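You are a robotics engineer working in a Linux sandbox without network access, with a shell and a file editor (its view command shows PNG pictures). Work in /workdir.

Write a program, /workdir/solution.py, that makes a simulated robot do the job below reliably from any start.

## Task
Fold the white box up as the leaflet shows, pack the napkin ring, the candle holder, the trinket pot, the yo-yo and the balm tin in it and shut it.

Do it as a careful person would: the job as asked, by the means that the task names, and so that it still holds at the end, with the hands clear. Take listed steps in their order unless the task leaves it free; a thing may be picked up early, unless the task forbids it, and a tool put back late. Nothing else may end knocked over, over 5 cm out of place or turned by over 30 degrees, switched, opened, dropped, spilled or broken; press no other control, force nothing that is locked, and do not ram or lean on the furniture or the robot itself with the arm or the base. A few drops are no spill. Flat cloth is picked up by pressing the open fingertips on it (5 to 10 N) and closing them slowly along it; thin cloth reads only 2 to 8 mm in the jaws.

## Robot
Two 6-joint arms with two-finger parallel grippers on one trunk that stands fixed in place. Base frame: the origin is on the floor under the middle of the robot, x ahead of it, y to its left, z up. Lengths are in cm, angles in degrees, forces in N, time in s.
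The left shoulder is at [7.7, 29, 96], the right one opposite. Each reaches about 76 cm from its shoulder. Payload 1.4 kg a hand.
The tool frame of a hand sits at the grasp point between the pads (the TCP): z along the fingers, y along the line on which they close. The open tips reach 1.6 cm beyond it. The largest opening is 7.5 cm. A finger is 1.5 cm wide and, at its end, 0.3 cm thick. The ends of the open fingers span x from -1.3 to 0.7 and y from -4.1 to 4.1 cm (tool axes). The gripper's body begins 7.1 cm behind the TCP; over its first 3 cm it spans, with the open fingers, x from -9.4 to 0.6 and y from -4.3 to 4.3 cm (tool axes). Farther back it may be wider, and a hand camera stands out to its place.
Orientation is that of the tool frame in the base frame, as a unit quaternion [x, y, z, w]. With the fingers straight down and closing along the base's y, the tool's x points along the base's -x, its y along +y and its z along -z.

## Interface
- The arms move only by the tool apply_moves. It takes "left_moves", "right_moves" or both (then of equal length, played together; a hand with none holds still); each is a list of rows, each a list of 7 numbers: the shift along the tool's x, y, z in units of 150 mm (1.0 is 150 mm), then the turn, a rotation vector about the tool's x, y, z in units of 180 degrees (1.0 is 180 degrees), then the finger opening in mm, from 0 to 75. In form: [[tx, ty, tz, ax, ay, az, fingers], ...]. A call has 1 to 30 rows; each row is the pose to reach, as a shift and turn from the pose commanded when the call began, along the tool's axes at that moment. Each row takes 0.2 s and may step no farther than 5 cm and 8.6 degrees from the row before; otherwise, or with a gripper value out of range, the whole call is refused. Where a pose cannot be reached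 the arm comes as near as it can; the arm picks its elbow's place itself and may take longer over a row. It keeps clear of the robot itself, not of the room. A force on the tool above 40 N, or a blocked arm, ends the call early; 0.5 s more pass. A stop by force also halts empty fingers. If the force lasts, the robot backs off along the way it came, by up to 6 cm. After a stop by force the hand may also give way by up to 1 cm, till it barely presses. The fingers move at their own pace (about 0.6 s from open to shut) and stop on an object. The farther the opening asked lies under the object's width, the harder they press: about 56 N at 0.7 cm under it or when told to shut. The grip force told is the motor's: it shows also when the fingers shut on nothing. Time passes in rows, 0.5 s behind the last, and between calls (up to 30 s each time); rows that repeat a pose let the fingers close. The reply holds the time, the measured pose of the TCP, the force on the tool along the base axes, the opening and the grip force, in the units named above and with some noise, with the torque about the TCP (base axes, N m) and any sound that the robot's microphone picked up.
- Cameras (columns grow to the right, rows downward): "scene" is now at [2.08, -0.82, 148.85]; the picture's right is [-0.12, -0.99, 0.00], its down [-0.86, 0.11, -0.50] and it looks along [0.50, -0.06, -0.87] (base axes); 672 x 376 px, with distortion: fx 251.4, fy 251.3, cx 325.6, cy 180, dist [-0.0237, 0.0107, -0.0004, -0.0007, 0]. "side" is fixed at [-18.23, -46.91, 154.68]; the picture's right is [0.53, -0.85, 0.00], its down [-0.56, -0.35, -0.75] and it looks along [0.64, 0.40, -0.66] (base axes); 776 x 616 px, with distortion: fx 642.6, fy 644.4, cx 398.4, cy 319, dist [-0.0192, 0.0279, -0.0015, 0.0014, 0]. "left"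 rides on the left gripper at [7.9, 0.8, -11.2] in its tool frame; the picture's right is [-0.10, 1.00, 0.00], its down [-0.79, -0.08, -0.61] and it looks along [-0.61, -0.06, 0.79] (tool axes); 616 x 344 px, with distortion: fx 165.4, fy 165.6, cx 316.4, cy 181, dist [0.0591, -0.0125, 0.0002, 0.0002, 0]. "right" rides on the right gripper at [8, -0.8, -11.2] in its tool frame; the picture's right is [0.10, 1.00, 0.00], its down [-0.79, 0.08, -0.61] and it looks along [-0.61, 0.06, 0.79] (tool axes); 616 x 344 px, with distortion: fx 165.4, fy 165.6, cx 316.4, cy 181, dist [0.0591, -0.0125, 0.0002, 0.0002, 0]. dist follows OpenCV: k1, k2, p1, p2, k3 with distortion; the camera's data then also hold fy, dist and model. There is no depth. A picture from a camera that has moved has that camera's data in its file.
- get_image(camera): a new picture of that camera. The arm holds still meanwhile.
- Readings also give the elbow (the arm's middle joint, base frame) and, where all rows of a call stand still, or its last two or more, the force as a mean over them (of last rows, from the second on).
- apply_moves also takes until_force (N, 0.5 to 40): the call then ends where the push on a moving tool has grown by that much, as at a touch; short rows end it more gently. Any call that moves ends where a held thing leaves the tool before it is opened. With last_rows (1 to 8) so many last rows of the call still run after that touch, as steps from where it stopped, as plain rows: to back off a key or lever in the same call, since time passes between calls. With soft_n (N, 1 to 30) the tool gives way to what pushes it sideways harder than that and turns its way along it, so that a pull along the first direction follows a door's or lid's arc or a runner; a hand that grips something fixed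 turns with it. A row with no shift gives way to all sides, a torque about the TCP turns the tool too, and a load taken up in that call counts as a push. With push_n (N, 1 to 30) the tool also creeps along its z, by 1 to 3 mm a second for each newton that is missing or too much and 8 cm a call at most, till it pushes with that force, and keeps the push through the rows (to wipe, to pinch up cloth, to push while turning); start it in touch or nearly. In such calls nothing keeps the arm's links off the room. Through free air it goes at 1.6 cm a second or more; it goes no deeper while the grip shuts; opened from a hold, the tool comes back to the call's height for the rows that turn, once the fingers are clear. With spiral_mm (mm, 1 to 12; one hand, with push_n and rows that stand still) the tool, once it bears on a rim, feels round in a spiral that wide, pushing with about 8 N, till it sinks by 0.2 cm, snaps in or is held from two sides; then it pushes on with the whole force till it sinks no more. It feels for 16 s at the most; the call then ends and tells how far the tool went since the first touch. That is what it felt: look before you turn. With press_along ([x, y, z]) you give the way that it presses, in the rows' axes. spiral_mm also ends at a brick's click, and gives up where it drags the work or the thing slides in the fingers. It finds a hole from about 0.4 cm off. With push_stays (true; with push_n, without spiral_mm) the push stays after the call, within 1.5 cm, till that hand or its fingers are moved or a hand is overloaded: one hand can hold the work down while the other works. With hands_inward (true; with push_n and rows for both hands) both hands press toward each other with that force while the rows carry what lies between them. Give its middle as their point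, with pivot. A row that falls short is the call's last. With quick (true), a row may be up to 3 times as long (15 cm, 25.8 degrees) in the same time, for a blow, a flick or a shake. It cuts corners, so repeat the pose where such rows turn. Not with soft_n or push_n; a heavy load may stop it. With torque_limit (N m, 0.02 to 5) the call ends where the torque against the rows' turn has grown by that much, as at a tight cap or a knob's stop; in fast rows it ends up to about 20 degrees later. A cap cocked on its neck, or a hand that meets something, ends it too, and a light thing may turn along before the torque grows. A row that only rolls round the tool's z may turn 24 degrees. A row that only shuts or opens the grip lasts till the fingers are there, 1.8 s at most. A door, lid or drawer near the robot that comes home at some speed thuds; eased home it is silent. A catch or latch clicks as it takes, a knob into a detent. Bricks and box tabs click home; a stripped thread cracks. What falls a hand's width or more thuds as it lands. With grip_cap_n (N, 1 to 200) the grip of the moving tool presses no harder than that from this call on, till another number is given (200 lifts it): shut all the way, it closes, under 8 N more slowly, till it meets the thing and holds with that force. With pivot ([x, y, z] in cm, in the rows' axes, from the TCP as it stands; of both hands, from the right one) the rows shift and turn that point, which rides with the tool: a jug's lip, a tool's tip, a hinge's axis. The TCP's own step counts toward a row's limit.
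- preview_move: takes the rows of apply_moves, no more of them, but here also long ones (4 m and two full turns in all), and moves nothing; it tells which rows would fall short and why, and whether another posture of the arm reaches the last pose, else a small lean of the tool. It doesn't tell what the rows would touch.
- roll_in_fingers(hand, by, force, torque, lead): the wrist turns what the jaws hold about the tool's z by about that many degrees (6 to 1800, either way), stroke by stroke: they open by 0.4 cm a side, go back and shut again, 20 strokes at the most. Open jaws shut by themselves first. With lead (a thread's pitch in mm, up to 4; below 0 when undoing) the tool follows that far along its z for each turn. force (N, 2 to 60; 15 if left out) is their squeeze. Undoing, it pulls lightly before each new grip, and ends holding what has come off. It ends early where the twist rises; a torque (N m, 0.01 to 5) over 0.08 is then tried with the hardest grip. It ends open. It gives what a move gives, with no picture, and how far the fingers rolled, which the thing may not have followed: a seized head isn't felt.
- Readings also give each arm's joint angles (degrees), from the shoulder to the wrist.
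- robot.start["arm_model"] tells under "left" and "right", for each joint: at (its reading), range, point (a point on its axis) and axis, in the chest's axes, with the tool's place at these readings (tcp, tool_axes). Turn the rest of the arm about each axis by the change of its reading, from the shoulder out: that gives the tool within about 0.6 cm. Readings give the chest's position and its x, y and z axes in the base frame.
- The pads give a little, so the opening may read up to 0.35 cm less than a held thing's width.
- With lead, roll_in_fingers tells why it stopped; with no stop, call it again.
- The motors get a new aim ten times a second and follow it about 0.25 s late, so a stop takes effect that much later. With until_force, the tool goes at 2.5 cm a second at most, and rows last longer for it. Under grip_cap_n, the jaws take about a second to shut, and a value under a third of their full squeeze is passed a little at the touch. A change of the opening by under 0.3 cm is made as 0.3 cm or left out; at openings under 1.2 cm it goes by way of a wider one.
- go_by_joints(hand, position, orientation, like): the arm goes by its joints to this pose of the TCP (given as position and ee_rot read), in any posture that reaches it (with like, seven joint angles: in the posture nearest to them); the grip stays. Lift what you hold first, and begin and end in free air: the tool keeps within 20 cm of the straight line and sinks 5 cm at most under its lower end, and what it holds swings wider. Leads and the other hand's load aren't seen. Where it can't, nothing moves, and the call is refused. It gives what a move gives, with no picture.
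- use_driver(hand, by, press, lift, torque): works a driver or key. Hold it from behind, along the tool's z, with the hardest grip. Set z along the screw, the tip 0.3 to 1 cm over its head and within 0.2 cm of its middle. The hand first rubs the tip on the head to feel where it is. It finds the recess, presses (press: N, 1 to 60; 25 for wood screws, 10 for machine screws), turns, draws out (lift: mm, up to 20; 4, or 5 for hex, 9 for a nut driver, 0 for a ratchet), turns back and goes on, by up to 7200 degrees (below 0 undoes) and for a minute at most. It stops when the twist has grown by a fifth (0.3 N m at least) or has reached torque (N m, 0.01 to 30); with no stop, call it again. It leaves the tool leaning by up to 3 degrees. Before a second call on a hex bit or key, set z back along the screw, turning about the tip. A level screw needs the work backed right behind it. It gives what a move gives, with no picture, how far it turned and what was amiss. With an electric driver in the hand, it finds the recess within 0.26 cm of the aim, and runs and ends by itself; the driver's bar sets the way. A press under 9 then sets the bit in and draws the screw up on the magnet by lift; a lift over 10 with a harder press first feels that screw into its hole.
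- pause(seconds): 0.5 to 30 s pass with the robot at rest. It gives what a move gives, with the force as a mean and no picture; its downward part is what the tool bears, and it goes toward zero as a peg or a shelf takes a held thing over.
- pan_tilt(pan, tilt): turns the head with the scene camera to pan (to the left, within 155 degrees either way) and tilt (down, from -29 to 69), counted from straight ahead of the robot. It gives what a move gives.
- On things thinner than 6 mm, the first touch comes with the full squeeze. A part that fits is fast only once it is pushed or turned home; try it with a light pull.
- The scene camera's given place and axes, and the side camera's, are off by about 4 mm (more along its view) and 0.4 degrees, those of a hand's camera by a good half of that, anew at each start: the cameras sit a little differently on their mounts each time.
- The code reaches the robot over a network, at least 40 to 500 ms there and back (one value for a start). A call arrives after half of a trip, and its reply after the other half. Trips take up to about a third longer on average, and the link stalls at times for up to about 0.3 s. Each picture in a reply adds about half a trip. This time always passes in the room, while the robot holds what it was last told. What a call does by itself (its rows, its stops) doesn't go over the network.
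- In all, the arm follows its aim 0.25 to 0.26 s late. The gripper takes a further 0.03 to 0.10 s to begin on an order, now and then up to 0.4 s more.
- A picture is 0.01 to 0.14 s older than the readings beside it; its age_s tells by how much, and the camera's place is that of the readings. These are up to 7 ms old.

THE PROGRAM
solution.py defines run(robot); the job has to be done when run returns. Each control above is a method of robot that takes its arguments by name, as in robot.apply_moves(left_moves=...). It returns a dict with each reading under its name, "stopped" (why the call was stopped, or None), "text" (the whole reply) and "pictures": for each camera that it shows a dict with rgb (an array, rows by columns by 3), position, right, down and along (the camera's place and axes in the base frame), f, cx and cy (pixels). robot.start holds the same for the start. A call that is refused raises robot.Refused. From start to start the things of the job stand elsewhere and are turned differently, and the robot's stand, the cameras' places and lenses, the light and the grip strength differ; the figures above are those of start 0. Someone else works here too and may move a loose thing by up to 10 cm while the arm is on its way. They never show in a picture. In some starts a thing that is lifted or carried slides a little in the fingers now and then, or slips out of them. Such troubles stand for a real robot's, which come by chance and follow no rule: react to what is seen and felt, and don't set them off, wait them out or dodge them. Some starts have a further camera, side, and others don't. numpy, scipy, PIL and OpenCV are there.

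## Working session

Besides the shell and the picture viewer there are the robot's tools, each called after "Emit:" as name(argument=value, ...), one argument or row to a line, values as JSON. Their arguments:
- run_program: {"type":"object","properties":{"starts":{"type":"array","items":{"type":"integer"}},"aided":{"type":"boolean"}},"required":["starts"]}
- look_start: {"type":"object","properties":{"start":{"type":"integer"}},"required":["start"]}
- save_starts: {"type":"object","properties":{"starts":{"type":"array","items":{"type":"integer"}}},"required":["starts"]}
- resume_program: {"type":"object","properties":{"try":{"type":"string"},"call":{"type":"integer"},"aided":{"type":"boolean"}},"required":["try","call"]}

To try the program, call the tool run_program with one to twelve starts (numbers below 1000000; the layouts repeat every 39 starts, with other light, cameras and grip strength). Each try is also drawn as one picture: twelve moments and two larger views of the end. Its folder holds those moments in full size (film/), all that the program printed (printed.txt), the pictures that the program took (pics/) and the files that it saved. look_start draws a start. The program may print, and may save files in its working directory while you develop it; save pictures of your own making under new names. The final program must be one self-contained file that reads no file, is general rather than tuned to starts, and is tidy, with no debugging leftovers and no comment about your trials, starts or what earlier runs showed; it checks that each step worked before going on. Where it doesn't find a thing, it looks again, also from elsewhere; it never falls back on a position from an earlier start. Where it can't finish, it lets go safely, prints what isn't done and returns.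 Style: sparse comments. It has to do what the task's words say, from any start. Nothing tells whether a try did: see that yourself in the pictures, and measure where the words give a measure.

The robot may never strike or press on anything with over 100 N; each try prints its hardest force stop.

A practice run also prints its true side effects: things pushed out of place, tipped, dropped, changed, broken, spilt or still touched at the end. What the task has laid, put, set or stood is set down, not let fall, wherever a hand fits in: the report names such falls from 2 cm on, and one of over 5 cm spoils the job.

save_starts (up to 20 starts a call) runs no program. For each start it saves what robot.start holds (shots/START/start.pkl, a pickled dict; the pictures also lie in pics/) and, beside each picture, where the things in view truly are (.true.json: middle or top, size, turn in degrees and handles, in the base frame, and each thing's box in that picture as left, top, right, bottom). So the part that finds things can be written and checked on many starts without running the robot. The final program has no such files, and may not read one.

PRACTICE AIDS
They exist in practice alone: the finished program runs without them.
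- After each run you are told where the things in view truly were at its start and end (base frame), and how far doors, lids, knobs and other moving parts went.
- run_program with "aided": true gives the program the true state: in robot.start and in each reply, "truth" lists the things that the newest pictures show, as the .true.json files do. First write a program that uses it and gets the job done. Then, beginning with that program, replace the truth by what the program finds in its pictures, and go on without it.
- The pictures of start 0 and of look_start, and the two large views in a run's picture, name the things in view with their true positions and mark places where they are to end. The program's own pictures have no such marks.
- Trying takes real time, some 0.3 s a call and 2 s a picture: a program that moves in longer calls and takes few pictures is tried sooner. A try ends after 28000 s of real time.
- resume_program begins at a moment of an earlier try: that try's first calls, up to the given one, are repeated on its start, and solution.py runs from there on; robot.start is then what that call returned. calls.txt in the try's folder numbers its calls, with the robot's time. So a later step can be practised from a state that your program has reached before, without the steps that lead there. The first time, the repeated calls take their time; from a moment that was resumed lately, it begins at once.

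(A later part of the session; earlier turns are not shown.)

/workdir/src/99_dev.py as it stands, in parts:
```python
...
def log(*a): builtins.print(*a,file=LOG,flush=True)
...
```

Emit:
run_program(
  starts=[28,0,5,12],
  aided=true,
)

```text
start 28: the program ran to its end; ended at 841 s after 495 calls; force stops 0; side effects: none; picture: runs/054_start28/film.png
truly, at the start (base frame, cm): white box middle [40.3, 21.9, 74.1], turned 8.0 degrees; napkin ring middle [40.8, -13.0, 75.0], turned -77.0 degrees; white box inside top [40.3, 22.1, 74.3], turned 8.0 degrees; candle holder middle [39.6, -25.4, 75.0], turned 97.0 degrees; trinket pot middle [32.2, -9.9, 75.1], turned 38.0 degrees; yo-yo middle [55.7, -17.6, 75.1], turned -125.0 degrees; balm tin middle [47.3, -5.2, 74.9], turned -77.0 degrees; white box left front ear middle [31.6, 10.2, 74.1], turned to -0.0 degrees (shut 90.0, open 0.0); white box left side middle [30.2, 20.6, 74.1], turned to -0.0 degrees (shut 90.0, open 0.0); white box front wall middle [41.7, 11.6, 74.1], turned to -0.0 degrees (shut 90.0, open 0.0); white box wall top middle [42.1, 8.7, 74.1], turned to -0.0 degrees (shut 90.0, open 0.0); white box inner wall middle [42.5, 5.9, 74.1], turned to -0.0 degrees (shut 90.0, open 0.0); white box left back ear middle [28.8, 30.9, 74.1], turned to 0.0 degrees (shut 90.0, open 0.0); white box back wall middle [38.9, 32.3, 74.1], turned to -0.0 degrees (shut 90.0, open 0.0); white box right front ear middle [51.8, 12.9, 74.1], turned to -0.0 degrees (shut 90.0, open 0.0); white box right side middle [50.4, 23.3, 74.1], turned to -0.0 degrees (shut 90.0, open 0.0)
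truly, at the end (base frame, cm): white box middle [40.1, 8.3, 74.1], turned 1.0 degrees; napkin ring middle [36.2, 4.3, 75.3], turned -19.0 degrees; white box inside top [40.0, 8.4, 74.3], turned 1.0 degrees; candle holder middle [43.7, 4.8, 75.3], turned 178.0 degrees; trinket pot middle [32.2, -9.9, 75.1], turned 38.0 degrees; yo-yo middle [36.3, 11.9, 75.4], turned -56.0 degrees; balm tin middle [43.2, 13.0, 75.2], turned -20.0 degrees; white box lid flap middle [39.6, 38.2, 74.2], turned to 0.3 degrees (shut 90.0, open 0.0); white box left lid wing middle [30.6, 28.9, 74.2], turned to 0.5 degrees (shut 90.0, open 0.0); white box lid middle [39.7, 28.7, 74.1], turned to -0.0 degrees (shut 90.0, open 0.0); white box right lid wing middle [48.9, 29.2, 74.2], turned to 0.4 degrees (shut 90.0, open 0.0); white box left back ear middle [35.1, 15.8, 76.7], turned to 88.6 degrees (shut 90.0, open 0.0); white box back wall middle [39.9, 18.7, 74.1], turned to 0.0 degrees (shut 90.0, open 0.0); white box right back ear middle [44.7, 16.0, 76.7], turned to 89.0 degrees (shut 90.0, open 0.0); white box left side middle [32.4, 8.1, 76.7], turned to 90.3 degrees (shut 90.0, open 0.0)
truly, parts that move: white box left front ear turns from 90 (shut) to 0 (open) degrees: -0 at the start, -78.8 to 163.1 on the way, 89.6 at the end; white box left side turns from 90 (shut) to 0 (open) degrees: -0 at the start, -0 to 161.7 on the way, 90.3 at the end; white box front wall turns from 90 (shut) to 0 (open) degrees: -0 at the start, -0.3 to 90.5 on the way, 89.4 at the end; white box wall top turns from 90 (shut) to 0 (open) degrees: -0 at the start, -1 to 90.9 on the way, 89.5 at the end; white box inner wall turns from 90 (shut) to 0 (open) degrees: -0 at the start, -0 to 138.3 on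 the way, 89.7 at the end; white box left back ear turns from 90 (shut) to 0 (open) degrees: 0 at the start, -78.8 to 165.7 on the way, 88.6 at the end; white box back wall turns from 90 (shut) to 0 (open) degrees: -0 at the start, -0.3 to 0.3 on the way, 0 at the end; white box right front ear turns from 90 (shut) to 0 (open) degrees: -0 at the start, -58.1 to 166.3 on the way, 89.6 at the end
Stopped because I cannot reach the napkin ring. Not done: pack the napkin ring; pack the trinket pot; crease the flap; crease the wing R; crease the wing L; fold in the wing L; fold in the wing R; fold in the flap; shut the lid

start 0: the program ran to its end; ended at 1077 s after 726 calls; force stops 0; side effects: none; picture: runs/054_start0/film.png
truly, at the start (base frame, cm): white box middle [45.8, 22.2, 74.1], turned -25.0 degrees; napkin ring middle [34.7, -6.4, 75.0], turned -59.0 degrees; white box inside top [45.9, 22.3, 74.3], turned -25.0 degrees; candle holder middle [42.4, -19.1, 75.0], turned 174.0 degrees; trinket pot middle [59.0, -1.2, 75.1], turned 97.0 degrees; yo-yo middle [56.8, -10.9, 75.1], turned 91.0 degrees; balm tin middle [64.0, -11.3, 74.9], turned 112.0 degrees; white box left front ear middle [32.1, 17.1, 74.1], turned to -0.0 degrees (shut 90.0, open 0.0); white box inner wall middle [38.9, 7.5, 74.1], turned to -0.0 degrees (shut 90.0, open 0.0); white box wall top middle [40.1, 10.1, 74.1], turned to -0.0 degrees (shut 90.0, open 0.0); white box front wall middle [41.3, 12.7, 74.1], turned to -0.0 degrees (shut 90.0, open 0.0); white box left side middle [36.6, 26.6, 74.1], turned to -0.0 degrees (shut 90.0, open 0.0); white box right front ear middle [50.5, 8.3, 74.1], turned to -0.0 degrees (shut 90.0, open 0.0); white box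 right side middle [55.1, 17.8, 74.1], turned to -0.0 degrees (shut 90.0, open 0.0); white box left back ear middle [41.1, 36.0, 74.1], turned to 0.0 degrees (shut 90.0, open 0.0); white box back wall middle [50.4, 31.6, 74.1], turned to -0.0 degrees (shut 90.0, open 0.0)
truly, at the end (base frame, cm): white box middle [38.6, 7.4, 74.1], turned -4.0 degrees; napkin ring middle [34.4, 4.0, 75.3], turned -49.0 degrees; white box inside top [38.6, 7.6, 74.3], turned -4.0 degrees; candle holder middle [42.1, 4.2, 75.3], turned -116.0 degrees; trinket pot middle [48.3, -7.9, 75.1], turned 97.0 degrees; yo-yo middle [36.6, 10.0, 75.4], turned 158.0 degrees; balm tin middle [42.6, 12.3, 75.2], turned 177.0 degrees; white box lid flap middle [40.7, 37.2, 74.2], turned to 0.6 degrees (shut 90.0, open 0.0); white box left lid wing middle [30.9, 28.8, 74.2], turned to 0.7 degrees (shut 90.0, open 0.0); white box lid middle [40.1, 27.8, 74.2], turned to -0.0 degrees (shut 90.0, open 0.0); white box right lid wing middle [49.2, 27.4, 74.2], turned to 0.4 degrees (shut 90.0, open 0.0); white box left back ear middle [34.4, 15.5, 76.6], turned to 86.1 degrees (shut 90.0, open 0.0); white box back wall middle [39.3, 17.9, 74.2], turned to 0.0 degrees (shut 90.0, open 0.0); white box right back ear middle [43.9, 14.8, 76.7], turned to 86.8 degrees (shut 90.0, open 0.0); white box left side middle [31.0, 8.0, 76.7], turned to 91.1 degrees (shut 90.0, open 0.0)
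truly, parts that move: white box left front ear turns from 90 (shut) to 0 (open) degrees: -0 at the start, -78.8 to 163.3 on the way, 89.6 at the end; white box inner wall turns from 90 (shut) to 0 (open) degrees: -0 at the start, -0 to 138.1 on the way, 92 at the end; white box wall top turns from 90 (shut) to 0 (open) degrees: -0 at the start, -0.6 to 89.1 on the way, 87.2 at the end; white box front wall turns from 90 (shut) to 0 (open) degrees: -0 at the start, -0.2 to 90.7 on the way, 89.4 at the end; white box left side turns from 90 (shut) to 0 (open) degrees: -0 at the start, -0 to 161.8 on the way, 91.1 at the end; white box right front ear turns from 90 (shut) to 0 (open) degrees: -0 at the start, -71.3 to 167.9 on the way, 89.6 at the end; white box right side turns from 90 (shut) to 0 (open) degrees: -0 at the start, -0 to 159.3 on the way, 89.8 at the end; white box left back ear turns from 90 (shut) to 0 (open) degrees: 0 at the start, -78.9 to 163.5 on the way, 86.1 at the end
CRASH

start 5: the program ran to its end; ended at 690 s after 428 calls; force stops 0; side effects: none; picture: runs/054_start5/film.png
truly, at the start (base frame, cm): white box middle [45.5, 24.2, 74.1], turned -16.0 degrees; napkin ring middle [59.8, 0.5, 75.0], turned 16.0 degrees; white box inside top [45.5, 24.4, 74.3], turned -16.0 degrees; candle holder middle [48.1, -11.8, 75.0], turned -8.0 degrees; trinket pot middle [36.4, -3.1, 75.1], turned -11.0 degrees; yo-yo middle [47.8, 0.9, 75.1], turned -77.0 degrees; balm tin middle [58.9, -11.1, 74.9], turned -9.0 degrees; white box left front ear middle [32.8, 17.0, 74.1], turned to -0.0 degrees (shut 90.0, open 0.0); white box wall top middle [41.8, 11.4, 74.1], turned to -0.0 degrees (shut 90.0, open 0.0); white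 box inner wall middle [41.0, 8.7, 74.1], turned to -0.0 degrees (shut 90.0, open 0.0); white box front wall middle [42.6, 14.2, 74.1], turned to -0.0 degrees (shut 90.0, open 0.0); white box left side middle [35.6, 27.1, 74.1], turned to -0.0 degrees (shut 90.0, open 0.0); white box right front ear middle [52.4, 11.3, 74.1], turned to -0.0 degrees (shut 90.0, open 0.0); white box left back ear middle [38.5, 37.1, 74.1], turned to 0.0 degrees (shut 90.0, open 0.0); white box right side middle [55.3, 21.4, 74.1], turned to -0.0 degrees (shut 90.0, open 0.0); white box back wall middle [48.4, 34.3, 74.1], turned to -0.0 degrees (shut 90.0, open 0.0)
truly, at the end (base frame, cm): white box middle [37.2, -54.9, 6.4], turned -7.0 degrees; napkin ring middle [54.5, -18.8, 75.0], turned -2.0 degrees; white box inside top [37.1, -55.0, 6.2], turned -7.0 degrees; candle holder middle [48.1, -11.8, 75.0], turned -8.0 degrees; trinket pot middle [36.5, -6.6, 75.1], turned -16.0 degrees; yo-yo middle [40.3, -15.5, 75.1], turned -91.0 degrees; balm tin middle [58.9, -11.1, 74.9], turned -9.0 degrees
truly, parts that move: white box left front ear turns from 90 (shut) to 0 (open) degrees: -0 at the start, -66.9 to 165.2 on the way, 89.5 at the end; white box wall top turns from 90 (shut) to 0 (open) degrees: -0 at the start, -1.4 to 32.8 on the way, 22 at the end; white box inner wall turns from 90 (shut) to 0 (open) degrees: -0 at the start, -0 to 139.1 on the way, 115.6 at the end; white box front wall turns from 90 (shut) to 0 (open) degrees: -0 at the start, -0.2 to 90.6 on the way, 85.5 at the end; white box left side turns from 90 (shut) to 0 (open) degrees: -0 at the start, -0 to 157.5 on the way, 91.5 at the end; white box right front ear turns from 90 (shut) to 0 (open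) degrees: -0 at the start, -73.6 to 165.9 on the way, 89.4 at the end; white box left back ear turns from 90 (shut) to 0 (open) degrees: 0 at the start, -66.8 to 166.4 on the way, 87.8 at the end; white box right side turns from 90 (shut) to 0 (open) degrees: -0 at the start, -0 to 159.8 on the way, 91 at the end
Stopped because I cannot see the box. Not done: lock the front wall; pack the balm tin; pack the yo-yo; pack the candle holder; pack the napkin ring; pack the trinket pot; crease the flap; crease the wing R; crease the wing L; fold in the wing L; fold in the wing R; fold in the flap; shut the lid

start 12: the program ran to its end; ended at 920 s after 598 calls; force stops 0; side effects: gift box is still touched; picture: runs/054_start12/film.png
truly, at the start (base frame, cm): white box middle [33.8, 33.7, 74.1], turned 33.0 degrees; napkin ring middle [46.0, -10.2, 75.0], turned -109.0 degrees; white box inside top [33.7, 33.8, 74.3], turned 33.0 degrees; candle holder middle [45.9, 1.9, 75.0], turned 81.0 degrees; trinket pot middle [22.9, 7.9, 75.1], turned 68.0 degrees; yo-yo middle [36.3, -10.1, 75.1], turned -22.0 degrees; balm tin middle [56.2, -1.2, 74.9], turned 165.0 degrees; white box left front ear middle [30.9, 19.3, 74.1], turned to -0.0 degrees (shut 90.0, open 0.0); white box wall top middle [41.0, 22.4, 74.1], turned to -0.0 degrees (shut 90.0, open 0.0); white box front wall middle [39.4, 24.9, 74.1], turned to -0.0 degrees (shut 90.0, open 0.0); white box inner wall middle [42.6, 20.0, 74.1], turned to -0.0 degrees (shut 90.0, open 0.0); white box left side middle [25.2, 28.1, 74.1], turned to 0.0 degrees (shut 90.0, open 0.0); white box right front ear middle [48.0, 30.4, 74.1], turned to -0.0 degrees (shut 90.0, open 0.0); white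 box right side middle [42.3, 39.2, 74.1], turned to -0.0 degrees (shut 90.0, open 0.0); white box left back ear middle [19.5, 36.9, 74.1], turned to 0.0 degrees (shut 90.0, open 0.0); white box back wall middle [28.1, 42.5, 74.1], turned to -0.0 degrees (shut 90.0, open 0.0)
truly, at the end (base frame, cm): white box middle [39.1, 17.9, 74.1], turned -4.0 degrees; napkin ring middle [46.0, -10.2, 75.0], turned -109.0 degrees; white box inside top [39.1, 18.1, 74.3], turned -4.0 degrees; candle holder middle [53.4, -16.1, 75.0], turned 60.0 degrees; trinket pot middle [28.4, -7.0, 75.1], turned -11.0 degrees; yo-yo middle [36.3, -10.1, 75.1], turned -22.0 degrees; balm tin middle [54.4, -7.1, 74.9], turned 161.0 degrees; white box right back ear middle [44.5, 25.2, 76.7], turned to 87.9 degrees (shut 90.0, open 0.0); white box left back ear middle [34.9, 25.9, 76.7], turned to 88.9 degrees (shut 90.0, open 0.0); white box back wall middle [39.9, 28.3, 74.1], turned to 0.1 degrees (shut 90.0, open 0.0); white box right side middle [46.7, 17.3, 76.7], turned to 89.1 degrees (shut 90.0, open 0.0); white box left side middle [31.5, 18.5, 76.7], turned to 90.3 degrees (shut 90.0, open 0.0); white box wall top middle [38.2, 6.5, 78.3], turned to 18.1 degrees (shut 90.0, open 0.0); white box inner wall middle [38.3, 8.4, 80.1], turned to 76.5 degrees (shut 90.0, open 0.0); white box right front ear middle [43.2, 9.9, 76.7], turned to 88.6 degrees (shut 90.0, open 0.0); white box left front ear middle [33.8, 10.6, 76.7], turned to 87.4 degrees (shut 90.0, open 0.0)
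truly, parts that move: white box left front ear turns from 90 (shut) to 0 (open) degrees: -0 at the start, -78.9 to 164.2 on the way, 87.4 at the end; white box wall top turns from 90 (shut) to 0 (open) degrees: -0 at the start, -1 to 43.9 on the way, 18.1 at the end; white box front wall turns from 90 (shut) to 0 (open) degrees: -0 at the start, -0.3 to 90.7 on the way, 48.9 at the end; white box inner wall turns from 90 (shut) to 0 (open) degrees: -0 at the start, -0 to 138.1 on the way, 76.5 at the end; white box left side turns from 90 (shut) to 0 (open) degrees: 0 at the start, 0 to 161.9 on the way, 90.3 at the end; white box right front ear turns from 90 (shut) to 0 (open) degrees: -0 at the start, -67 to 164.4 on the way, 88.6 at the end; white box right side turns from 90 (shut) to 0 (open) degrees: -0 at the start, -0.1 to 158.2 on the way, 89.1 at the end; white box left back ear turns from 90 (shut) to 0 (open) degrees: 0 at the start, -78.8 to 165.1 on the way, 88.9 at the end
CRASH
```

```bash
cd /workdir && cat > sec.sh <<'E'
#!/bin/bash
# sec.sh run from [to]  print a section of a log
awk -v a="$2" -v b="${3:-ZZZZ}" '$0~a{p=1} p&&$0~b&&!($0~a){exit} p' runs/$1/log.txt | grep -v '^  File\|^    [a-zA-Z~^]\|     scan' | cut -c1-${W:-200}
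E
chmod +x sec.sh; for s in 28 0 5 12; do echo "#### $s"; grep -n "FAILED\|!!\|== drag\|Error" runs/054_start$s/log.txt | cut -c1-170; done; ./sec.sh 054_start5 "== front" | head -70
```

```text
#### 28
32:== drag 39.6 18.0 #32 t=58 real=84
178:== drag 39.6 18.0 #238 t=389 real=663
247:  !! stopped in row 4 (right hand): the held thing left the tool; the commanded pose is now the measured one
249:  !! stopped in row 6 (right hand): the held thing left the tool; the commanded pose is now the measured one
254:== drag 39.6 8.0 #374 t=630 real=989
287:== drag 39.6 8.0 #429 t=726 real=1083
315:  FAILED Moved('the napkin ring is not in the box')
317:  FAILED Failed('I cannot reach the napkin ring')
319:  FAILED Failed('I cannot reach the napkin ring')
321:  FAILED Failed('I cannot reach the napkin ring')
323:  FAILED Failed('I cannot reach the napkin ring')
#### 0
32:== drag 39.6 18.0 #32 t=53 real=78
53:== drag 39.6 18.0 #78 t=119 real=221
105:== drag 39.6 18.0 #161 t=230 real=427
187:== drag 39.2 18.0 #278 t=406 real=705
268:  !! stopped in row 1 (right hand): the held thing left the tool; the commanded pose is now the measured one
273:== drag 39.6 8.0 #411 t=625 real=1000
294:== drag 39.6 8.0 #458 t=690 real=1082
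321:  FAILED Moved('the balm tin is not in the fingers')
353:== drag 39.6 8.0 #552 t=831 real=1226
370:  FAILED Failed('I cannot see the box')
372:== drag 39.6 8.0 #586 t=885 real=1288
393:== drag 39.6 8.0 #631 t=943 real=1371
436:  FAILED Moved('the napkin ring is not in the box')
438:  FAILED Failed('I cannot reach the napkin ring')
440:  FAILED Failed('I cannot reach the napkin ring')
442:  FAILED Failed('I cannot reach the napkin ring')
444:  FAILED Failed('I cannot reach the napkin ring')
474:    if s.fails>globals().get('MAXFAIL',6): raise RuntimeError('too many failures')
476:RuntimeError: too many failures
#### 5
48:== drag 39.6 18.5 #55 t=96 real=139
111:== drag 39.2 18.5 #145 t=237 real=398
203:== drag 39.6 18.5 #286 t=451 real=747
272:  !! left hand out of reach, approached as far as the arm can row 3 (row 3: the arm would meet the other arm; short by 0.3 cm and 0.0 degrees)
273:  FAILED Blocked('left hand out of reach, approached as far as the arm can')
274:  !! stopped in row 15 (right hand): the held thing left the tool; the commanded pose is now the measured one
277:  FAILED Failed('I cannot see the box')
280:  FAILED Failed('I cannot see the box')
283:  FAILED Failed('I cannot see the box')
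286:  FAILED Failed('I cannot see the box')
#### 12
48:== drag 39.6 18.5 #56 t=97 real=144
55:  !! right hand out of reach, approached as far as the arm can row 25 (row 25: the arm would meet the other arm; short by 2.1 cm and 3.0 degrees)
56:  FAILED Blocked('right hand out of reach, approached as far as the arm can')
63:== drag 39.6 18.5 #80 t=139 real=213
70:  !! right hand out of reach, approached as far as the arm can row 25 (row 25: the arm would meet the other arm; short by 1.2 cm and 2.0 degrees)
71:  FAILED Blocked('right hand out of reach, approached as far as the arm can')
78:== drag 39.6 18.5 #101 t=174 real=270
103:== drag 39.6 18.5 #143 t=235 real=410
219:== drag 39.6 18.5 #309 t=485 real=793
320:  !! stopped in row 6 (right hand): the held thing left the tool; the commanded pose is now the measured one
321:  !! left hand out of reach, approached as far as the arm can row 3 (row 3: the arm would meet the other arm; short by 0.9 cm and 0.0 degrees)
322:  FAILED Blocked('left hand out of reach, approached as far as the arm can')
323:  !! left hand out of reach, approached as far as the arm can row 1 (row 1: the arm would meet the other arm; short by 0.7 cm and 0.0 degrees)
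327:== drag 39.6 18.5 #468 t=736 real=1091
331:  FAILED Failed('I cannot see the box')
333:== drag 39.6 18.5 #483 t=758 real=1111
349:  FAILED Failed('I cannot see the box')
351:== drag 39.6 18.5 #528 t=816 real=1180
376:  FAILED Failed('I cannot see the box')
385:  FAILED Failed('I cannot see the box')
418:    if s.fails>globals().get('MAXFAIL',6): raise RuntimeError('too many failures')
420:RuntimeError: too many failures
== front #391 t=625 real=979
   #393 look r 0.88/126 moved 0.20 [39.02 18.7 ] -3.6 err [-1.38  0.6 ] 1.4
     [20.  35.   3.8 30.   0. ] front 6.3 rim 11.4 inner 42.7 | r [ -2.1  -16.35   5.03] e[ 0.2  -0.54 -0.15] F[0.1, -2.9, -3.7] w0.0 39.9 
     [50.  45.   3.4 32.   2. ] front 32.9 rim 14.6 inner 58.6 | r [ -2.07 -12.83   7.44] e[ 0.23 -0.48 -0.01] F[-3.2, -7.2, 2.7] w2.01 0.2 
     [80.  50.   3.2 35.   5. ] front 69.7 rim 12.3 inner 62.2 | r [-1.94 -8.85  7.16] e[0.36 0.11 0.32] F[-3.5, -4.9, 3.7] w4.96 0.3 
     [90.  85.   3.4 35.   6.2] front 90.5 rim 12.2 inner 68.7 | r [-1.88 -6.01  5.31] e[0.42 0.73 0.92] F[-1.4, -3.8, 4.1] w6.29 0.6 
     [ 90.  110.    3.6  25.    5.2] front 90.5 rim 11.8 inner 92.6 | r [-1.58 -5.84  4.32] e[0.72 0.41 0.81] F[-1.1, -5.9, 4.9] w5.17 0.1 
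     [ 90.  135.    3.6  12.    3.7] front 90.5 rim 10.6 inner 120.6 | r [-1.53 -6.28  3.43] e[0.77 0.12 0.69] F[-1.6, -5.7, 3.2] w3.57 1.6 
     shut front 90.5 rim 13.9 inner 139.1 | r [-1.59 -6.92  3.22] e[0.71 0.68 0.62] F[-1.6, -3.6, 1.2] w2.07 9.4 
== seat #402 t=650 real=1013
  !! left hand out of reach, approached as far as the arm can row 3 (row 3: the arm would meet the other arm; short by 0.3 cm and 0.0 degrees)
  FAILED Blocked('left hand out of reach, approached as far as the arm can')
  !! stopped in row 15 (right hand): the held thing left the tool; the commanded pose is now the measured one
  poor look ('scene',) 0.0 0 [0.52 0.97 2.71]
  find 0.02 [27.85 26.05 74.  ] 36.9
  FAILED Failed('I cannot see the box')
  poor look ('scene',) 0.0 0 [0.51 0.96 2.62]
  find 0.02 [27.77 26.16 74.  ] 36.8
  FAILED Failed('I cannot see the box')
  poor look ('scene',) 0.0 1 [0.52 0.98 2.64]
  find 0.01 [27.69 30.46 74.  ] 36.9
  FAILED Failed('I cannot see the box')
  poor look ('scene',) 0.0 0 [0.5  0.96 2.69]
  find 0.02 [27.66 29.23 74.  ] 36.6
  FAILED Failed('I cannot see the box')
END real 1055 cpu 21
```

View /workdir/runs/054_start5/film.png

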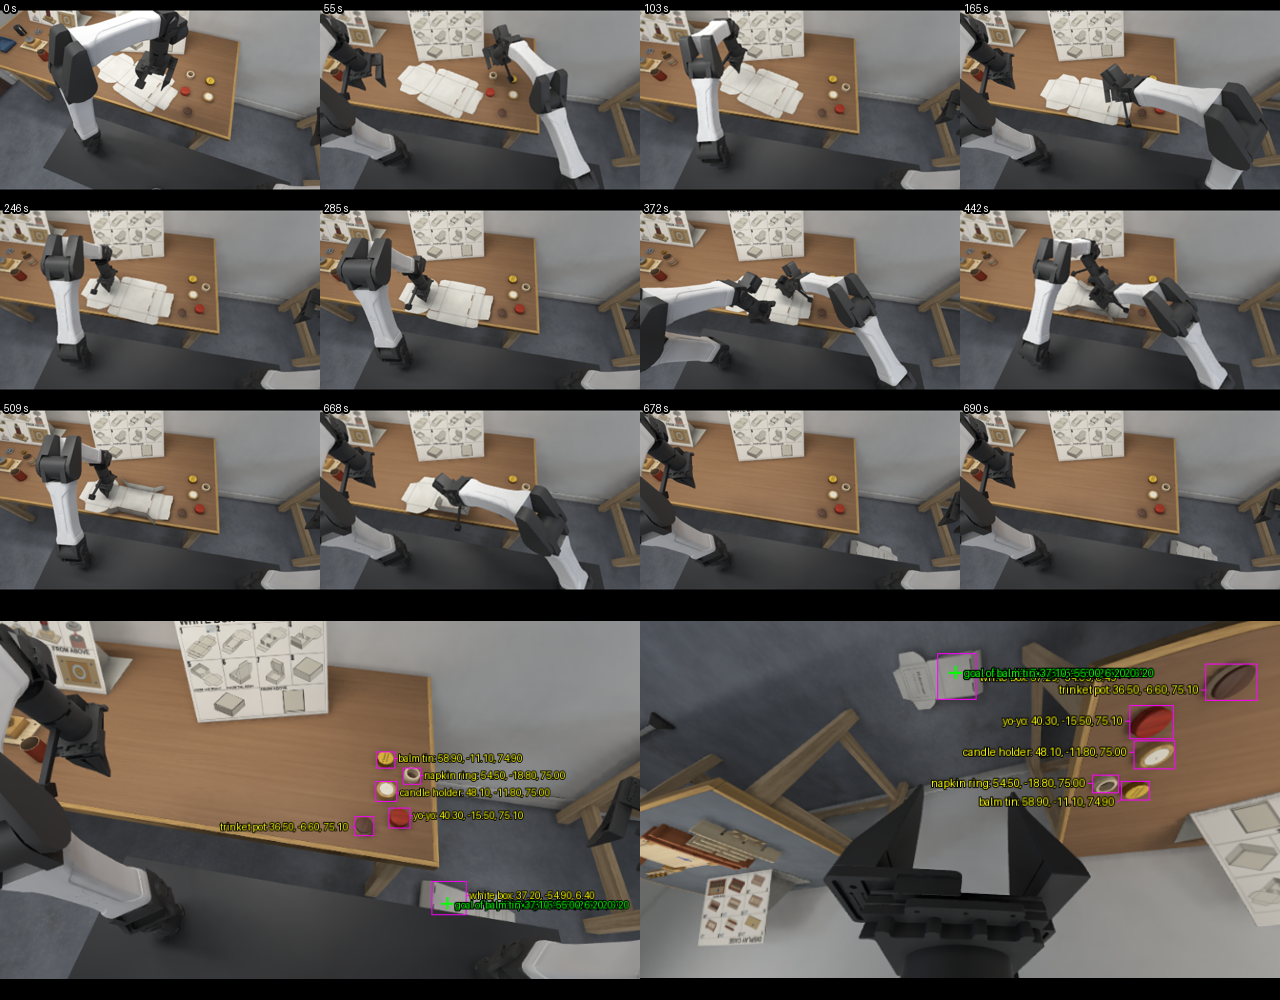

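```bash
cd /workdir && grep -v "scan\|     [0-9]* est\|sight\|misfit\|     [0-9]* [a-z]* [a-zLR]* *[LR]* *[0-9.]* .*| [lr] \[" runs/054_start28/log.txt | sed -n '16,400p' | cut -c1-190 | grep -v "shut\|pinch\|holds\|^     \["
```

```text
     gripped | r [  3.42 -27.68   0.92] e[0.12 0.19 0.02] F[2.5, 0.1, 2.8] w4.69 9.5 
== shift balm tin to [48. -7.] #25 t=46 real=67
     carry | r [  3.35 -27.91   4.1 ] e[ 0.05 -0.04 -0.  ] F[-0.3, 0.3, -3.7] w4.69 9.5 
     carry | r [  4.29 -29.98   4.17] e[ 0.05 -0.01  0.07] F[-6.3, -1.2, -0.1] w4.69 9.8 
     carry | r [  4.17 -30.05   1.99] e[-0.07 -0.08 -0.01] F[-0.3, 0.5, 0.9] w4.69 9.5 
   #29 down balm tin [48. -7. 74.] 0.00 err [-0.2  0.2] in box [  3.77 -29.92   0.9 ] tilt 1
== drag 39.6 18.0 #32 t=58 real=84
   #36 look l 0.98/237 moved 0.36 [39.84 22.35] 7.8 err [-0.46  0.45] -0.2
   #44 look s l 0.98/336 moved 0.98 [39.06 18.5 ] 6.8 err [-0.54  0.1 ] -0.2
     slid | l [ 0.1  16.14  0.26] e[ 0.2   1.4  -0.04] F[-2.9, 2.1, 9.0] w0.0 38.2 
== steady right 0 0 #44 t=76 real=118
   #46 look r 0.99/167 moved 0.30 [38.83 18.54] 7.1 err [-0.77  0.24] 0.1
   #54 look s l 0.99/214 moved 1.94 [39.16 18.64] 6.4 err [-0.54  0.24] 0.4
     slid | l [ 2.   15.34  0.31] e[-2.52  0.5   0.01] F[-7.6, -1.2, 5.6] w0.0 37.9 
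   #58 look s l 0.99/223 moved 1.47 [39.3  18.68] 5.3 err [-0.6   0.08] 0.3
     slid | l [ 3.37 15.05  0.34] e[-2.81  0.41  0.04] F[-8.4, 0.3, 6.5] w0.0 37.6 
   #62 look s l 0.99/229 moved 1.27 [39.43 18.75] 4.5 err [-0.57  0.15] 0.5
     slid | l [ 4.51 14.67  0.35] e[-2.96  0.43  0.05] F[-9.1, 0.6, 7.5] w0.0 37.7 
   #70 look s l 1.00/307 moved 0.72 [39.88 18.48] 3.8 err [-0.62  0.08] -0.2
     slid | l [ 4.5  14.54  0.3 ] e[-1.77  1.4   0.  ] F[2.6, 4.4, 11.4] w0.0 37.5 
   #75 look s l 1.00/315 moved 0.31 [39.83 18.02] 3.5 err [-0.57  0.12] 0.5
     slid | l [ 4.45 14.49  0.29] e[-0.92  1.74 -0.01] F[3.3, 6.3, 9.5] w0.0 38.3 
   #80 look s 1.00/302 moved 0.05 [39.79 18.05] 3.5 err [-0.61  0.15] 0.5
== learn right #81 t=127 real=218
   #84 look s 1.00/215 moved 0.01 [39.77 18.04] 3.5 err [-0.63  0.14] 0.5
   #87 look s 1.00/262 moved 0.01 [39.79 18.04] 3.6 err [-0.61  0.14] 0.6
   #90 look s 1.00/292 moved 0.01 [39.79 18.05] 3.6 err [-0.61  0.15] 0.6
   #93 look s 1.00/257 moved 0.01 [39.81 18.01] 3.6 err [-0.59  0.11] 0.6
== learn left #95 t=152 real=254
   #98 look s 1.00/248 moved 0.01 [39.82 18.04] 3.6 err [-0.58  0.14] 0.6
   #101 look s 1.00/265 moved 0.01 [39.81 18.05] 3.6 err [-0.59  0.15] 0.6
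   #104 look s 1.00/262 moved 0.01 [39.8  18.05] 3.6 err [-0.6   0.15] 0.6
   #107 look s 1.00/254 moved 0.03 [39.81 18.01] 3.6 err [-0.59  0.11] 0.6
   #110 look s 1.00/239 moved 0.01 [39.7  18.03] 3.7 err [-0.7   0.13] 0.7
   #113 look s 0.98/181 moved 0.02 [39.71 18.05] 3.6 err [-0.69  0.15] 0.6
== pry inner #115 t=185 real=308
   #117 look l 0.97/84 moved 0.10 [39.73 18.12] 3.8 err [-0.67  0.22] 0.8 | inner -0 (-0.0)
   #127 look l 0.96/81 moved 0.24 [39.83 17.9 ] 3.8 err [-0.67  0.3 ] 0.8 | inner 17 (18.5)
== pry side R #127 t=208 real=359
   #130 look l 0.99/75 moved 0.36 [39.96 17.64] 3.5 err [-0.54  0.04] 0.5 | side R -3 (0.2)
   #140 look l 0.99/75 moved 0.27 [40.2  17.57] 3.6 err [-0.5   0.07] 0.6 | side R 16 (17.6)
   #150 look l 0.99/75 moved 0.65 [40.77 17.68] 3.3 err [-0.53  0.08] 0.3 | side R 31 (31.7)
== pry side L #150 t=250 real=430
   #153 look l 0.99/68 moved 0.36 [40.47 17.67] 3.5 err [-0.83  0.07] 0.5 | side L -3 (0.1)
   #163 look l 0.99/67 moved 0.12 [40.37 17.71] 3.6 err [-0.93  0.21] 0.6 | side L 20 (18.0)
== steady right 4 -2 #165 t=277 real=471
   #167 look r 0.99/167 moved 0.24 [40.47 17.9 ] 3.7 err [-0.83  0.4 ] 0.7
== sweep side L #170 t=287 real=486
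  poor look ('left',) 0.95 18 [0.09 0.2  1.59]
   #173 look s l 0.99/83 moved 0.25 [40.52 17.72] 3.4 err [-0.78  0.12] 0.4 | side L 18 (18.0)
   #191 look l 0.99/66 moved 0.68 [40.83 18.01] 2.4 err [-0.77  0.11] 0.4 | side L 84 (84.2) | front ear L -31 (-32.4) | back ear L -32 (-32.4)
== sweep side L #192 t=321 real=547
  poor look ('left',) 0.96 26 [0.07 0.18 1.03]
   #195 look s l 0.99/109 moved 0.09 [40.86 18.08] 2.5 err [-0.74  0.18] 0.5 | side L 84 (84.2) | front ear L -32 (-32.4) | back ear L -36 (-32.4)
   #208 look l 0.99/66 moved 0.17 [40.92 18.16] 2.7 err [-0.68  0.16] 0.7 | side L 91 (91.0) | front ear L -38 (-38.4) | back ear L -38 (-38.4)
== steady right -3 -2 #209 t=347 real=595
   #213 look r 0.99/149 moved 0.17 [40.97 18.21] 2.3 err [-0.63  0.31] 0.3
== sweep side R #216 t=356 real=608
  poor look ('left',) 0.98 53 [0.02 0.06 0.19]
   #219 look s l 0.84/195 moved 0.19 [41.03 18.09] 2.6 err [-0.57  0.09] 0.6 | side R 29 (31.6)
   #238 look l 0.99/99 moved 0.31 [41.21 18.13] 2.0 err [-0.49  0.03] 0.0 | side R 89 (88.6) | front ear R -32 (-32.6) | back ear R -32 (-32.6)
== drag 39.6 18.0 #238 t=389 real=663
   #243 look l 0.97/253 moved 0.67 [41.11 18.64] 2.6 err [-0.69  0.44] 0.6
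   #251 look s l 0.88/501 moved 0.84 [40.41 18.22] 2.6 err [-0.89  0.12] 0.6
     slid | l [-0.34 16.9   0.08] e[ 2.93  0.65 -0.22] F[6.5, 2.4, 12.7] w0.0 38.6 
== steady right 0 0 #251 t=411 real=688
   #253 look r 0.99/172 moved 0.20 [40.46 18.38] 2.7 err [-0.84  0.28] 0.7
   #261 look s l 0.86/384 moved 0.80 [40.48 18.22] 2.6 err [-0.82  0.12] 0.6
     slid | l [-0.12 16.92  0.09] e[ 1.16  0.68 -0.21] F[0.2, 1.5, 13.6] w0.0 37.9 
   #266 look s l 0.85/359 moved 0.71 [40.57 18.2 ] 2.5 err [-0.73  0.1 ] 0.5
     slid | l [ 0.04 16.93  0.09] e[-0.53  0.75 -0.21] F[-4.0, 2.6, 10.6] w0.0 37.1 
   #271 look s l 0.85/348 moved 0.70 [40.64 18.23] 2.5 err [-0.66  0.13] 0.5
     slid | l [ 0.13 16.89  0.17] e[-2.43  0.73 -0.13] F[-7.8, 1.3, 6.6] w0.0 38.0 
   #279 look s l 0.88/477 moved 1.06 [40.64 18.18] 2.5 err [-0.76  0.18] 0.5
     slid | l [ 0.04 16.81  0.14] e[ 0.48  1.08 -0.16] F[5.0, 4.1, 9.6] w0.0 37.5 
   #284 look s l 0.88/493 moved 0.72 [40.29 18.01] 2.6 err [-0.81  0.11] 0.6
     slid | l [-0.2  16.8   0.12] e[ 2.51  1.29 -0.18] F[6.2, 3.2, 11.9] w0.0 38.3 
== steady right 0 -5.5 #287 t=466 real=766
   #289 look r 0.99/219 moved 0.30 [40.19 18.25] 2.7 err [-0.91  0.35] 0.7
== ear back ear L #292 t=477 real=777
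   #294 look l 0.81/136 moved 0.28 [40.44 18.14] 2.7 err [-0.66  0.24] 0.7 | back ear L -38 (-38.3)
   #303 look l 0.98/159 moved 0.30 [40.54 18.22] 2.0 err [-0.76  0.22] 1.0 | back ear L 84 (89.2)
== ear back ear R #304 t=500 real=808
   #306 look l 0.94/143 moved 0.31 [40.64 18.02] 1.7 err [-0.66  0.02] 0.7 | back ear R -32 (-32.5)
   #315 look l 0.98/172 moved 0.31 [40.7  18.26] 1.9 err [-0.6   0.16] -0.1 | back ear R 88 (89.6)
== steady left 0 3.7 #318 t=525 real=840
   #320 look l 0.99/204 moved 0.10 [40.63 18.3 ] 2.0 err [-0.67  0.1 ] -0.0
== ear front ear L #323 t=532 real=847
   #325 look r 0.90/107 moved 0.17 [40.54 18.37] 2.2 err [-0.76  0.17] 0.2 | front ear L -38 (-38.2)
   #334 look r 0.93/136 moved 0.07 [40.52 18.41] 2.2 err [-0.78  0.31] 0.2 | front ear L 83 (86.9)
== ear front ear R #335 t=554 real=874
   #337 look r 0.89/128 moved 0.10 [40.44 18.42] 2.2 err [-0.86  0.32] 0.2 | front ear R -32 (-32.4)
   #346 look r 0.88/135 moved 0.43 [40.77 18.27] 1.9 err [-0.53  0.17] 0.9 | front ear R 88 (89.5)
== front #347 t=577 real=903
   #349 look r 0.71/95 moved 0.32 [40.46 18.33] 2.0 err [-0.84  0.23] 1.0
== seat #358 t=603 real=941
  !! stopped in row 4 (right hand): the held thing left the tool; the commanded pose is now the measured one
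     press front 90.5 rim 70.9 inner 100.8 | l [ 5.19 -6.77  4.89] e[-0.41  0.58 -0.71] F[0.0, -3.0, 29.3] w0.0 35.5 | r [-2.02 -7.32  2.75] e[0.28 0.08 0.25] F[2.5, 2.9, 1.8] w1.43 0.7 
  !! stopped in row 6 (right hand): the held thing left the tool; the commanded pose is now the measured one
     close front 90.3 rim 69.8 inner 110.3 | l [ 5.56 -6.96  5.48] e[-0.04  0.39 -0.12] F[-6.2, 2.8, 8.1] w0.0 35.3 | r [-1.84 -7.63  2.57] e[ 0.46 -0.03  0.37] F[0.6, 3.0, 8.8] w0.86 43.7 
     press front 90.3 rim 69.7 inner 110.3 | l [ 5.22 -6.79  4.87] e[-0.38  0.56 -0.73] F[1.7, -1.4, 28.9] w0.0 35.0 | r [-1.83 -7.62  2.56] e[ 0.47 -0.02  0.36] F[-0.2, 3.1, 6.8] w0.86 43.9
     ease front 90.5 rim 90.9 inner 89.6 | l [ 5.28 -6.72  4.82] e[-0.32  0.63 -0.78] F[-1.8, -0.8, 26.8] w0.0 35.7 | r [-2.1  -7.45  2.27] e[0.2  0.15 0.07] F[-2.6, -6.4, 1.5] w1.25 0.3 cli
     open front 89.4 rim 89.6 inner 89.5 | l [ 6.72  4.11 10.45] e[-0.28  0.11 -0.55] F[5.9, -0.8, -0.8] w0.0 34.9 | r [-2.15 -7.47  2.26] e[0.15 0.13 0.06] F[-0.9, -3.0, 0.9] w3.45 0.1 
== drag 39.6 8.0 #374 t=630 real=989
   #379 look l 0.82/263 moved 0.57 [40.73 18.68] 1.4 err [-0.67  0.38] 0.4
   #387 look s l 0.80/408 moved 2.02 [39.04  9.61] 0.2 err [-0.66  0.11] 0.2
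     slid | l [-0.16 15.41  0.14] e[-0.49  1.68 -0.16] F[-2.6, 4.5, 8.8] w0.0 35.3 
   #392 look s l 0.79/400 moved 0.73 [39.03  8.21] -0.3 err [-0.67  0.11] 0.7
     slid | l [-0.06 15.2   0.2 ] e[-1.57  1.59 -0.1 ] F[-1.1, 2.4, 10.1] w0.0 35.0 
   #397 scene balm tin [48.06 -7.08 74.  ] 0.85 err [-0.14  0.12] in box [  8.77 -15.15   0.7 ] tilt 0
   #397 scene yo-yo [ 55.24 -17.34  74.  ] 0.82 err [-0.46  0.26] in box [ 16.45 -25.42   0.9 ] tilt 0
   #397 scene candle holder [ 39.58 -25.58  74.  ] 0.68 err [-0.02 -0.18] in box [  0.48 -33.5    0.8 ] tilt 0
   #397 scene napkin ring [ 40.24 -12.92  74.  ] 0.78 err [-0.56  0.08] in box [  1.47 -21.08   0.8 ] tilt 0
   #397 scene trinket pot [31.58 -9.92 74.  ] 0.80 err [-0.62 -0.02] in box [ -7.18 -18.13   0.9 ] tilt 0
== pick balm tin right 29 33 #397 t=664 real=1027
   #399 right balm tin [47.62 -7.04 74.  ] 0.89 err [-0.58  0.16] in box [  8.77 -15.15   0.7 ] tilt 0
     gripped | r [  8.63 -15.31   0.86] e[-0.04 -0.1  -0.04] F[1.0, -0.9, 2.5] w4.69 10.9 
== pack balm tin #402 t=677 real=1037
     carry | r [  7.24 -10.47   4.45] e[0.07 0.01 0.05] F[-2.9, -3.0, 0.0] w4.69 11.3 
     carry | r [2.28 4.68 7.74] e[-0.12  0.08  0.14] F[-6.3, -6.6, 0.7] w4.69 11.1 
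     carry | r [2.23 4.46 2.24] e[-0.17 -0.14 -0.06] F[0.3, 0.4, 1.3] w4.69 10.9 
   #406 down balm tin [41.45 12.8  74.3 ] 0.00 err [-0.55  0.1 ] in box [2.22 4.64 1.1 ] tilt 0
   #408 pushed balm tin [43.   12.79 74.3 ] 0.00 err [-0.5  -0.31] in box [3.02 4.75 1.1 ] tilt 0
   #412 look r 0.88/143 moved 0.73 [39.58  8.52] 0.1 err [-0.82  0.12] 1.1
   #413 right balm tin [42.74 13.36 74.3 ] 0.85 err [-0.76  0.26] in box [3.02 4.75 1.1 ] tilt 0
== pick yo-yo right 14 33 #413 t=696 real=1055
   #415 right yo-yo [ 55.12 -17.54  74.  ] 0.64 err [-0.58  0.06] in box [ 15.75 -25.73   1.  ] tilt 0
     gripped | r [ 15.52 -26.26   0.91] e[ 0.02 -0.18 -0.19] F[-2.1, 0.3, 1.3] w4.91 14.1 
== pack yo-yo #418 t=707 real=1064
     carry | r [ 5.69 -9.57  4.61] e[-0.02 -0.3   0.01] F[-5.1, -2.4, 0.5] w4.91 13.6 
     carry | r [-2.22  4.66  7.83] e[0.08 0.16 0.03] F[-5.8, -5.9, -1.4] w4.91 14.0 
     carry | r [-2.63  4.41  2.33] e[-0.33 -0.09 -0.17] F[-0.8, -1.2, 1.9] w4.91 14.3 
   #422 down yo-yo [37.27 13.01 74.3 ] 0.00 err [-0.53  0.01] in box [-2.54  3.54  1.3 ] tilt 0
   #424 pushed yo-yo [35.72 13.01 74.3 ] 0.00 err [-0.88 -0.19] in box [-3.73  3.77  1.3 ] tilt 0
   #428 look r 0.91/133 moved 1.63 [39.6   9.75] 1.7 err [-0.8   0.25] 0.7
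   #429 right yo-yo [35.6  13.99 74.3 ] 0.88 err [-1.    0.79] in box [-3.73  3.77  1.3 ] tilt 0
== drag 39.6 8.0 #429 t=726 real=1083
   #432 look l 0.83/239 moved 0.24 [39.81  9.77] 1.6 err [-0.59  0.27] 0.6
   #440 look s l 0.76/399 moved 0.43 [39.38  8.33] 1.5 err [-0.62  0.03] 0.5
     slid | l [-0.06 16.56  0.13] e[-0.05  1.59 -0.17] F[-1.6, 4.5, 8.7] w0.0 35.4 
== pick candle holder right 7 21 #444 t=751 real=1105
   #446 right candle holder [ 39.06 -25.46  74.  ] 0.80 err [-0.54 -0.06] in box [ -0.99 -33.69   0.9 ] tilt 0
     gripped | r [ -1.21 -33.67   1.08] e[-0.03  0.1  -0.02] F[0.7, 0.1, 1.0] w5.32 11.5 
== pack candle holder #449 t=761 real=1112
     carry | r [  0.4  -19.35   4.71] e[0.02 0.07 0.11] F[-4.4, -1.8, 0.6] w5.32 11.3 
     carry | r [ 1.98 -3.65  7.78] e[-0.12 -0.05 -0.02] F[-6.1, -4.8, 0.1] w5.32 11.3 
     carry | r [ 2.12 -3.64  2.36] e[ 0.02 -0.04 -0.14] F[-0.5, -0.6, 1.7] w5.32 12.0 
   #453 down candle holder [41.57  4.78 74.3 ] 0.00 err [-0.63  0.28] in box [ 2.13 -3.84  1.3 ] tilt 1
   #455 pushed candle holder [43.12  4.82 74.3 ] 0.00 err [-0.58  0.12] in box [ 3.54 -3.66  1.2 ] tilt 0
   #459 look r 0.87/142 moved 0.12 [39.38  8.23] 1.4 err [-0.72 -0.07] 0.4
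   #460 right candle holder [43.14  5.09 74.3 ] 0.68 err [-0.56  0.29] in box [ 3.54 -3.56  1.2 ] tilt 0
== pick napkin ring right 27 21 #460 t=780 real=1130
   #462 right napkin ring [ 40.12 -13.2   74.  ] 0.53 err [-0.68 -0.2 ] in box [  0.33 -21.31   0.9 ] tilt 0
     gripped | r [  0.14 -21.48   0.89] e[-0.09 -0.03 -0.11] F[-2.9, -1.7, 1.9] w4.4 9.7 
== pack napkin ring #465 t=792 real=1140
     carry | r [ -0.02 -19.42   4.49] e[ 0.04  0.14 -0.01] F[-4.2, -2.9, 1.1] w4.4 10.3 
     carry | r [-2.39 -3.99  7.74] e[0.11 0.01 0.04] F[-3.4, -4.4, 0.2] w4.4 9.5 
     carry | r [-2.75 -4.22  2.3 ] e[-0.25 -0.22 -0.1 ] F[0.4, 0.6, 1.5] w4.4 9.4 
   #469 down napkin ring [36.97  4.18 74.3 ] 0.00 err [-0.83 -0.02] in box [-2.37 -4.06  1.2 ] tilt 0
   #471 pushed napkin ring [35.43  4.14 74.3 ] 0.00 err [-0.77 -0.16] in box [-3.97 -3.93  1.2 ] tilt 0
   #475 look r 0.88/136 moved 0.29 [39.26  8.41] 1.7 err [-0.84  0.11] 0.7
   #476 right napkin ring [34.96  6.01 74.3 ] 0.41 err [-1.24  1.71] in box [-3.97 -3.93  1.2 ] tilt 0
   #478 scene napkin ring [37.54  5.7  74.3 ] 0.35 err [1.34 1.4 ] in box [-3.97 -3.93  1.2 ] tilt 0
   #480 right napkin ring [34.28  5.7  74.3 ] 0.53 err [-1.92  1.4 ] in box [-3.97 -3.93  1.2 ] tilt 0
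  FAILED Moved('the napkin ring is not in the box')
   #484 look s 0.83/284 moved 0.21 [39.46  8.35] 1.7 err [-0.64  0.05] 0.7
  FAILED Failed('I cannot reach the napkin ring')
   #487 look s 0.83/285 moved 0.01 [39.46  8.35] 1.7 err [-0.64  0.05] 0.7
  FAILED Failed('I cannot reach the napkin ring')
   #490 look s 0.83/284 moved 0.00 [39.46  8.35] 1.7 err [-0.64  0.05] 0.7
  FAILED Failed('I cannot reach the napkin ring')
   #493 look s 0.83/284 moved 0.00 [39.46  8.35] 1.7 err [-0.64  0.05] 0.7
  FAILED Failed('I cannot reach the napkin ring')
END real 1182 cpu 21
```

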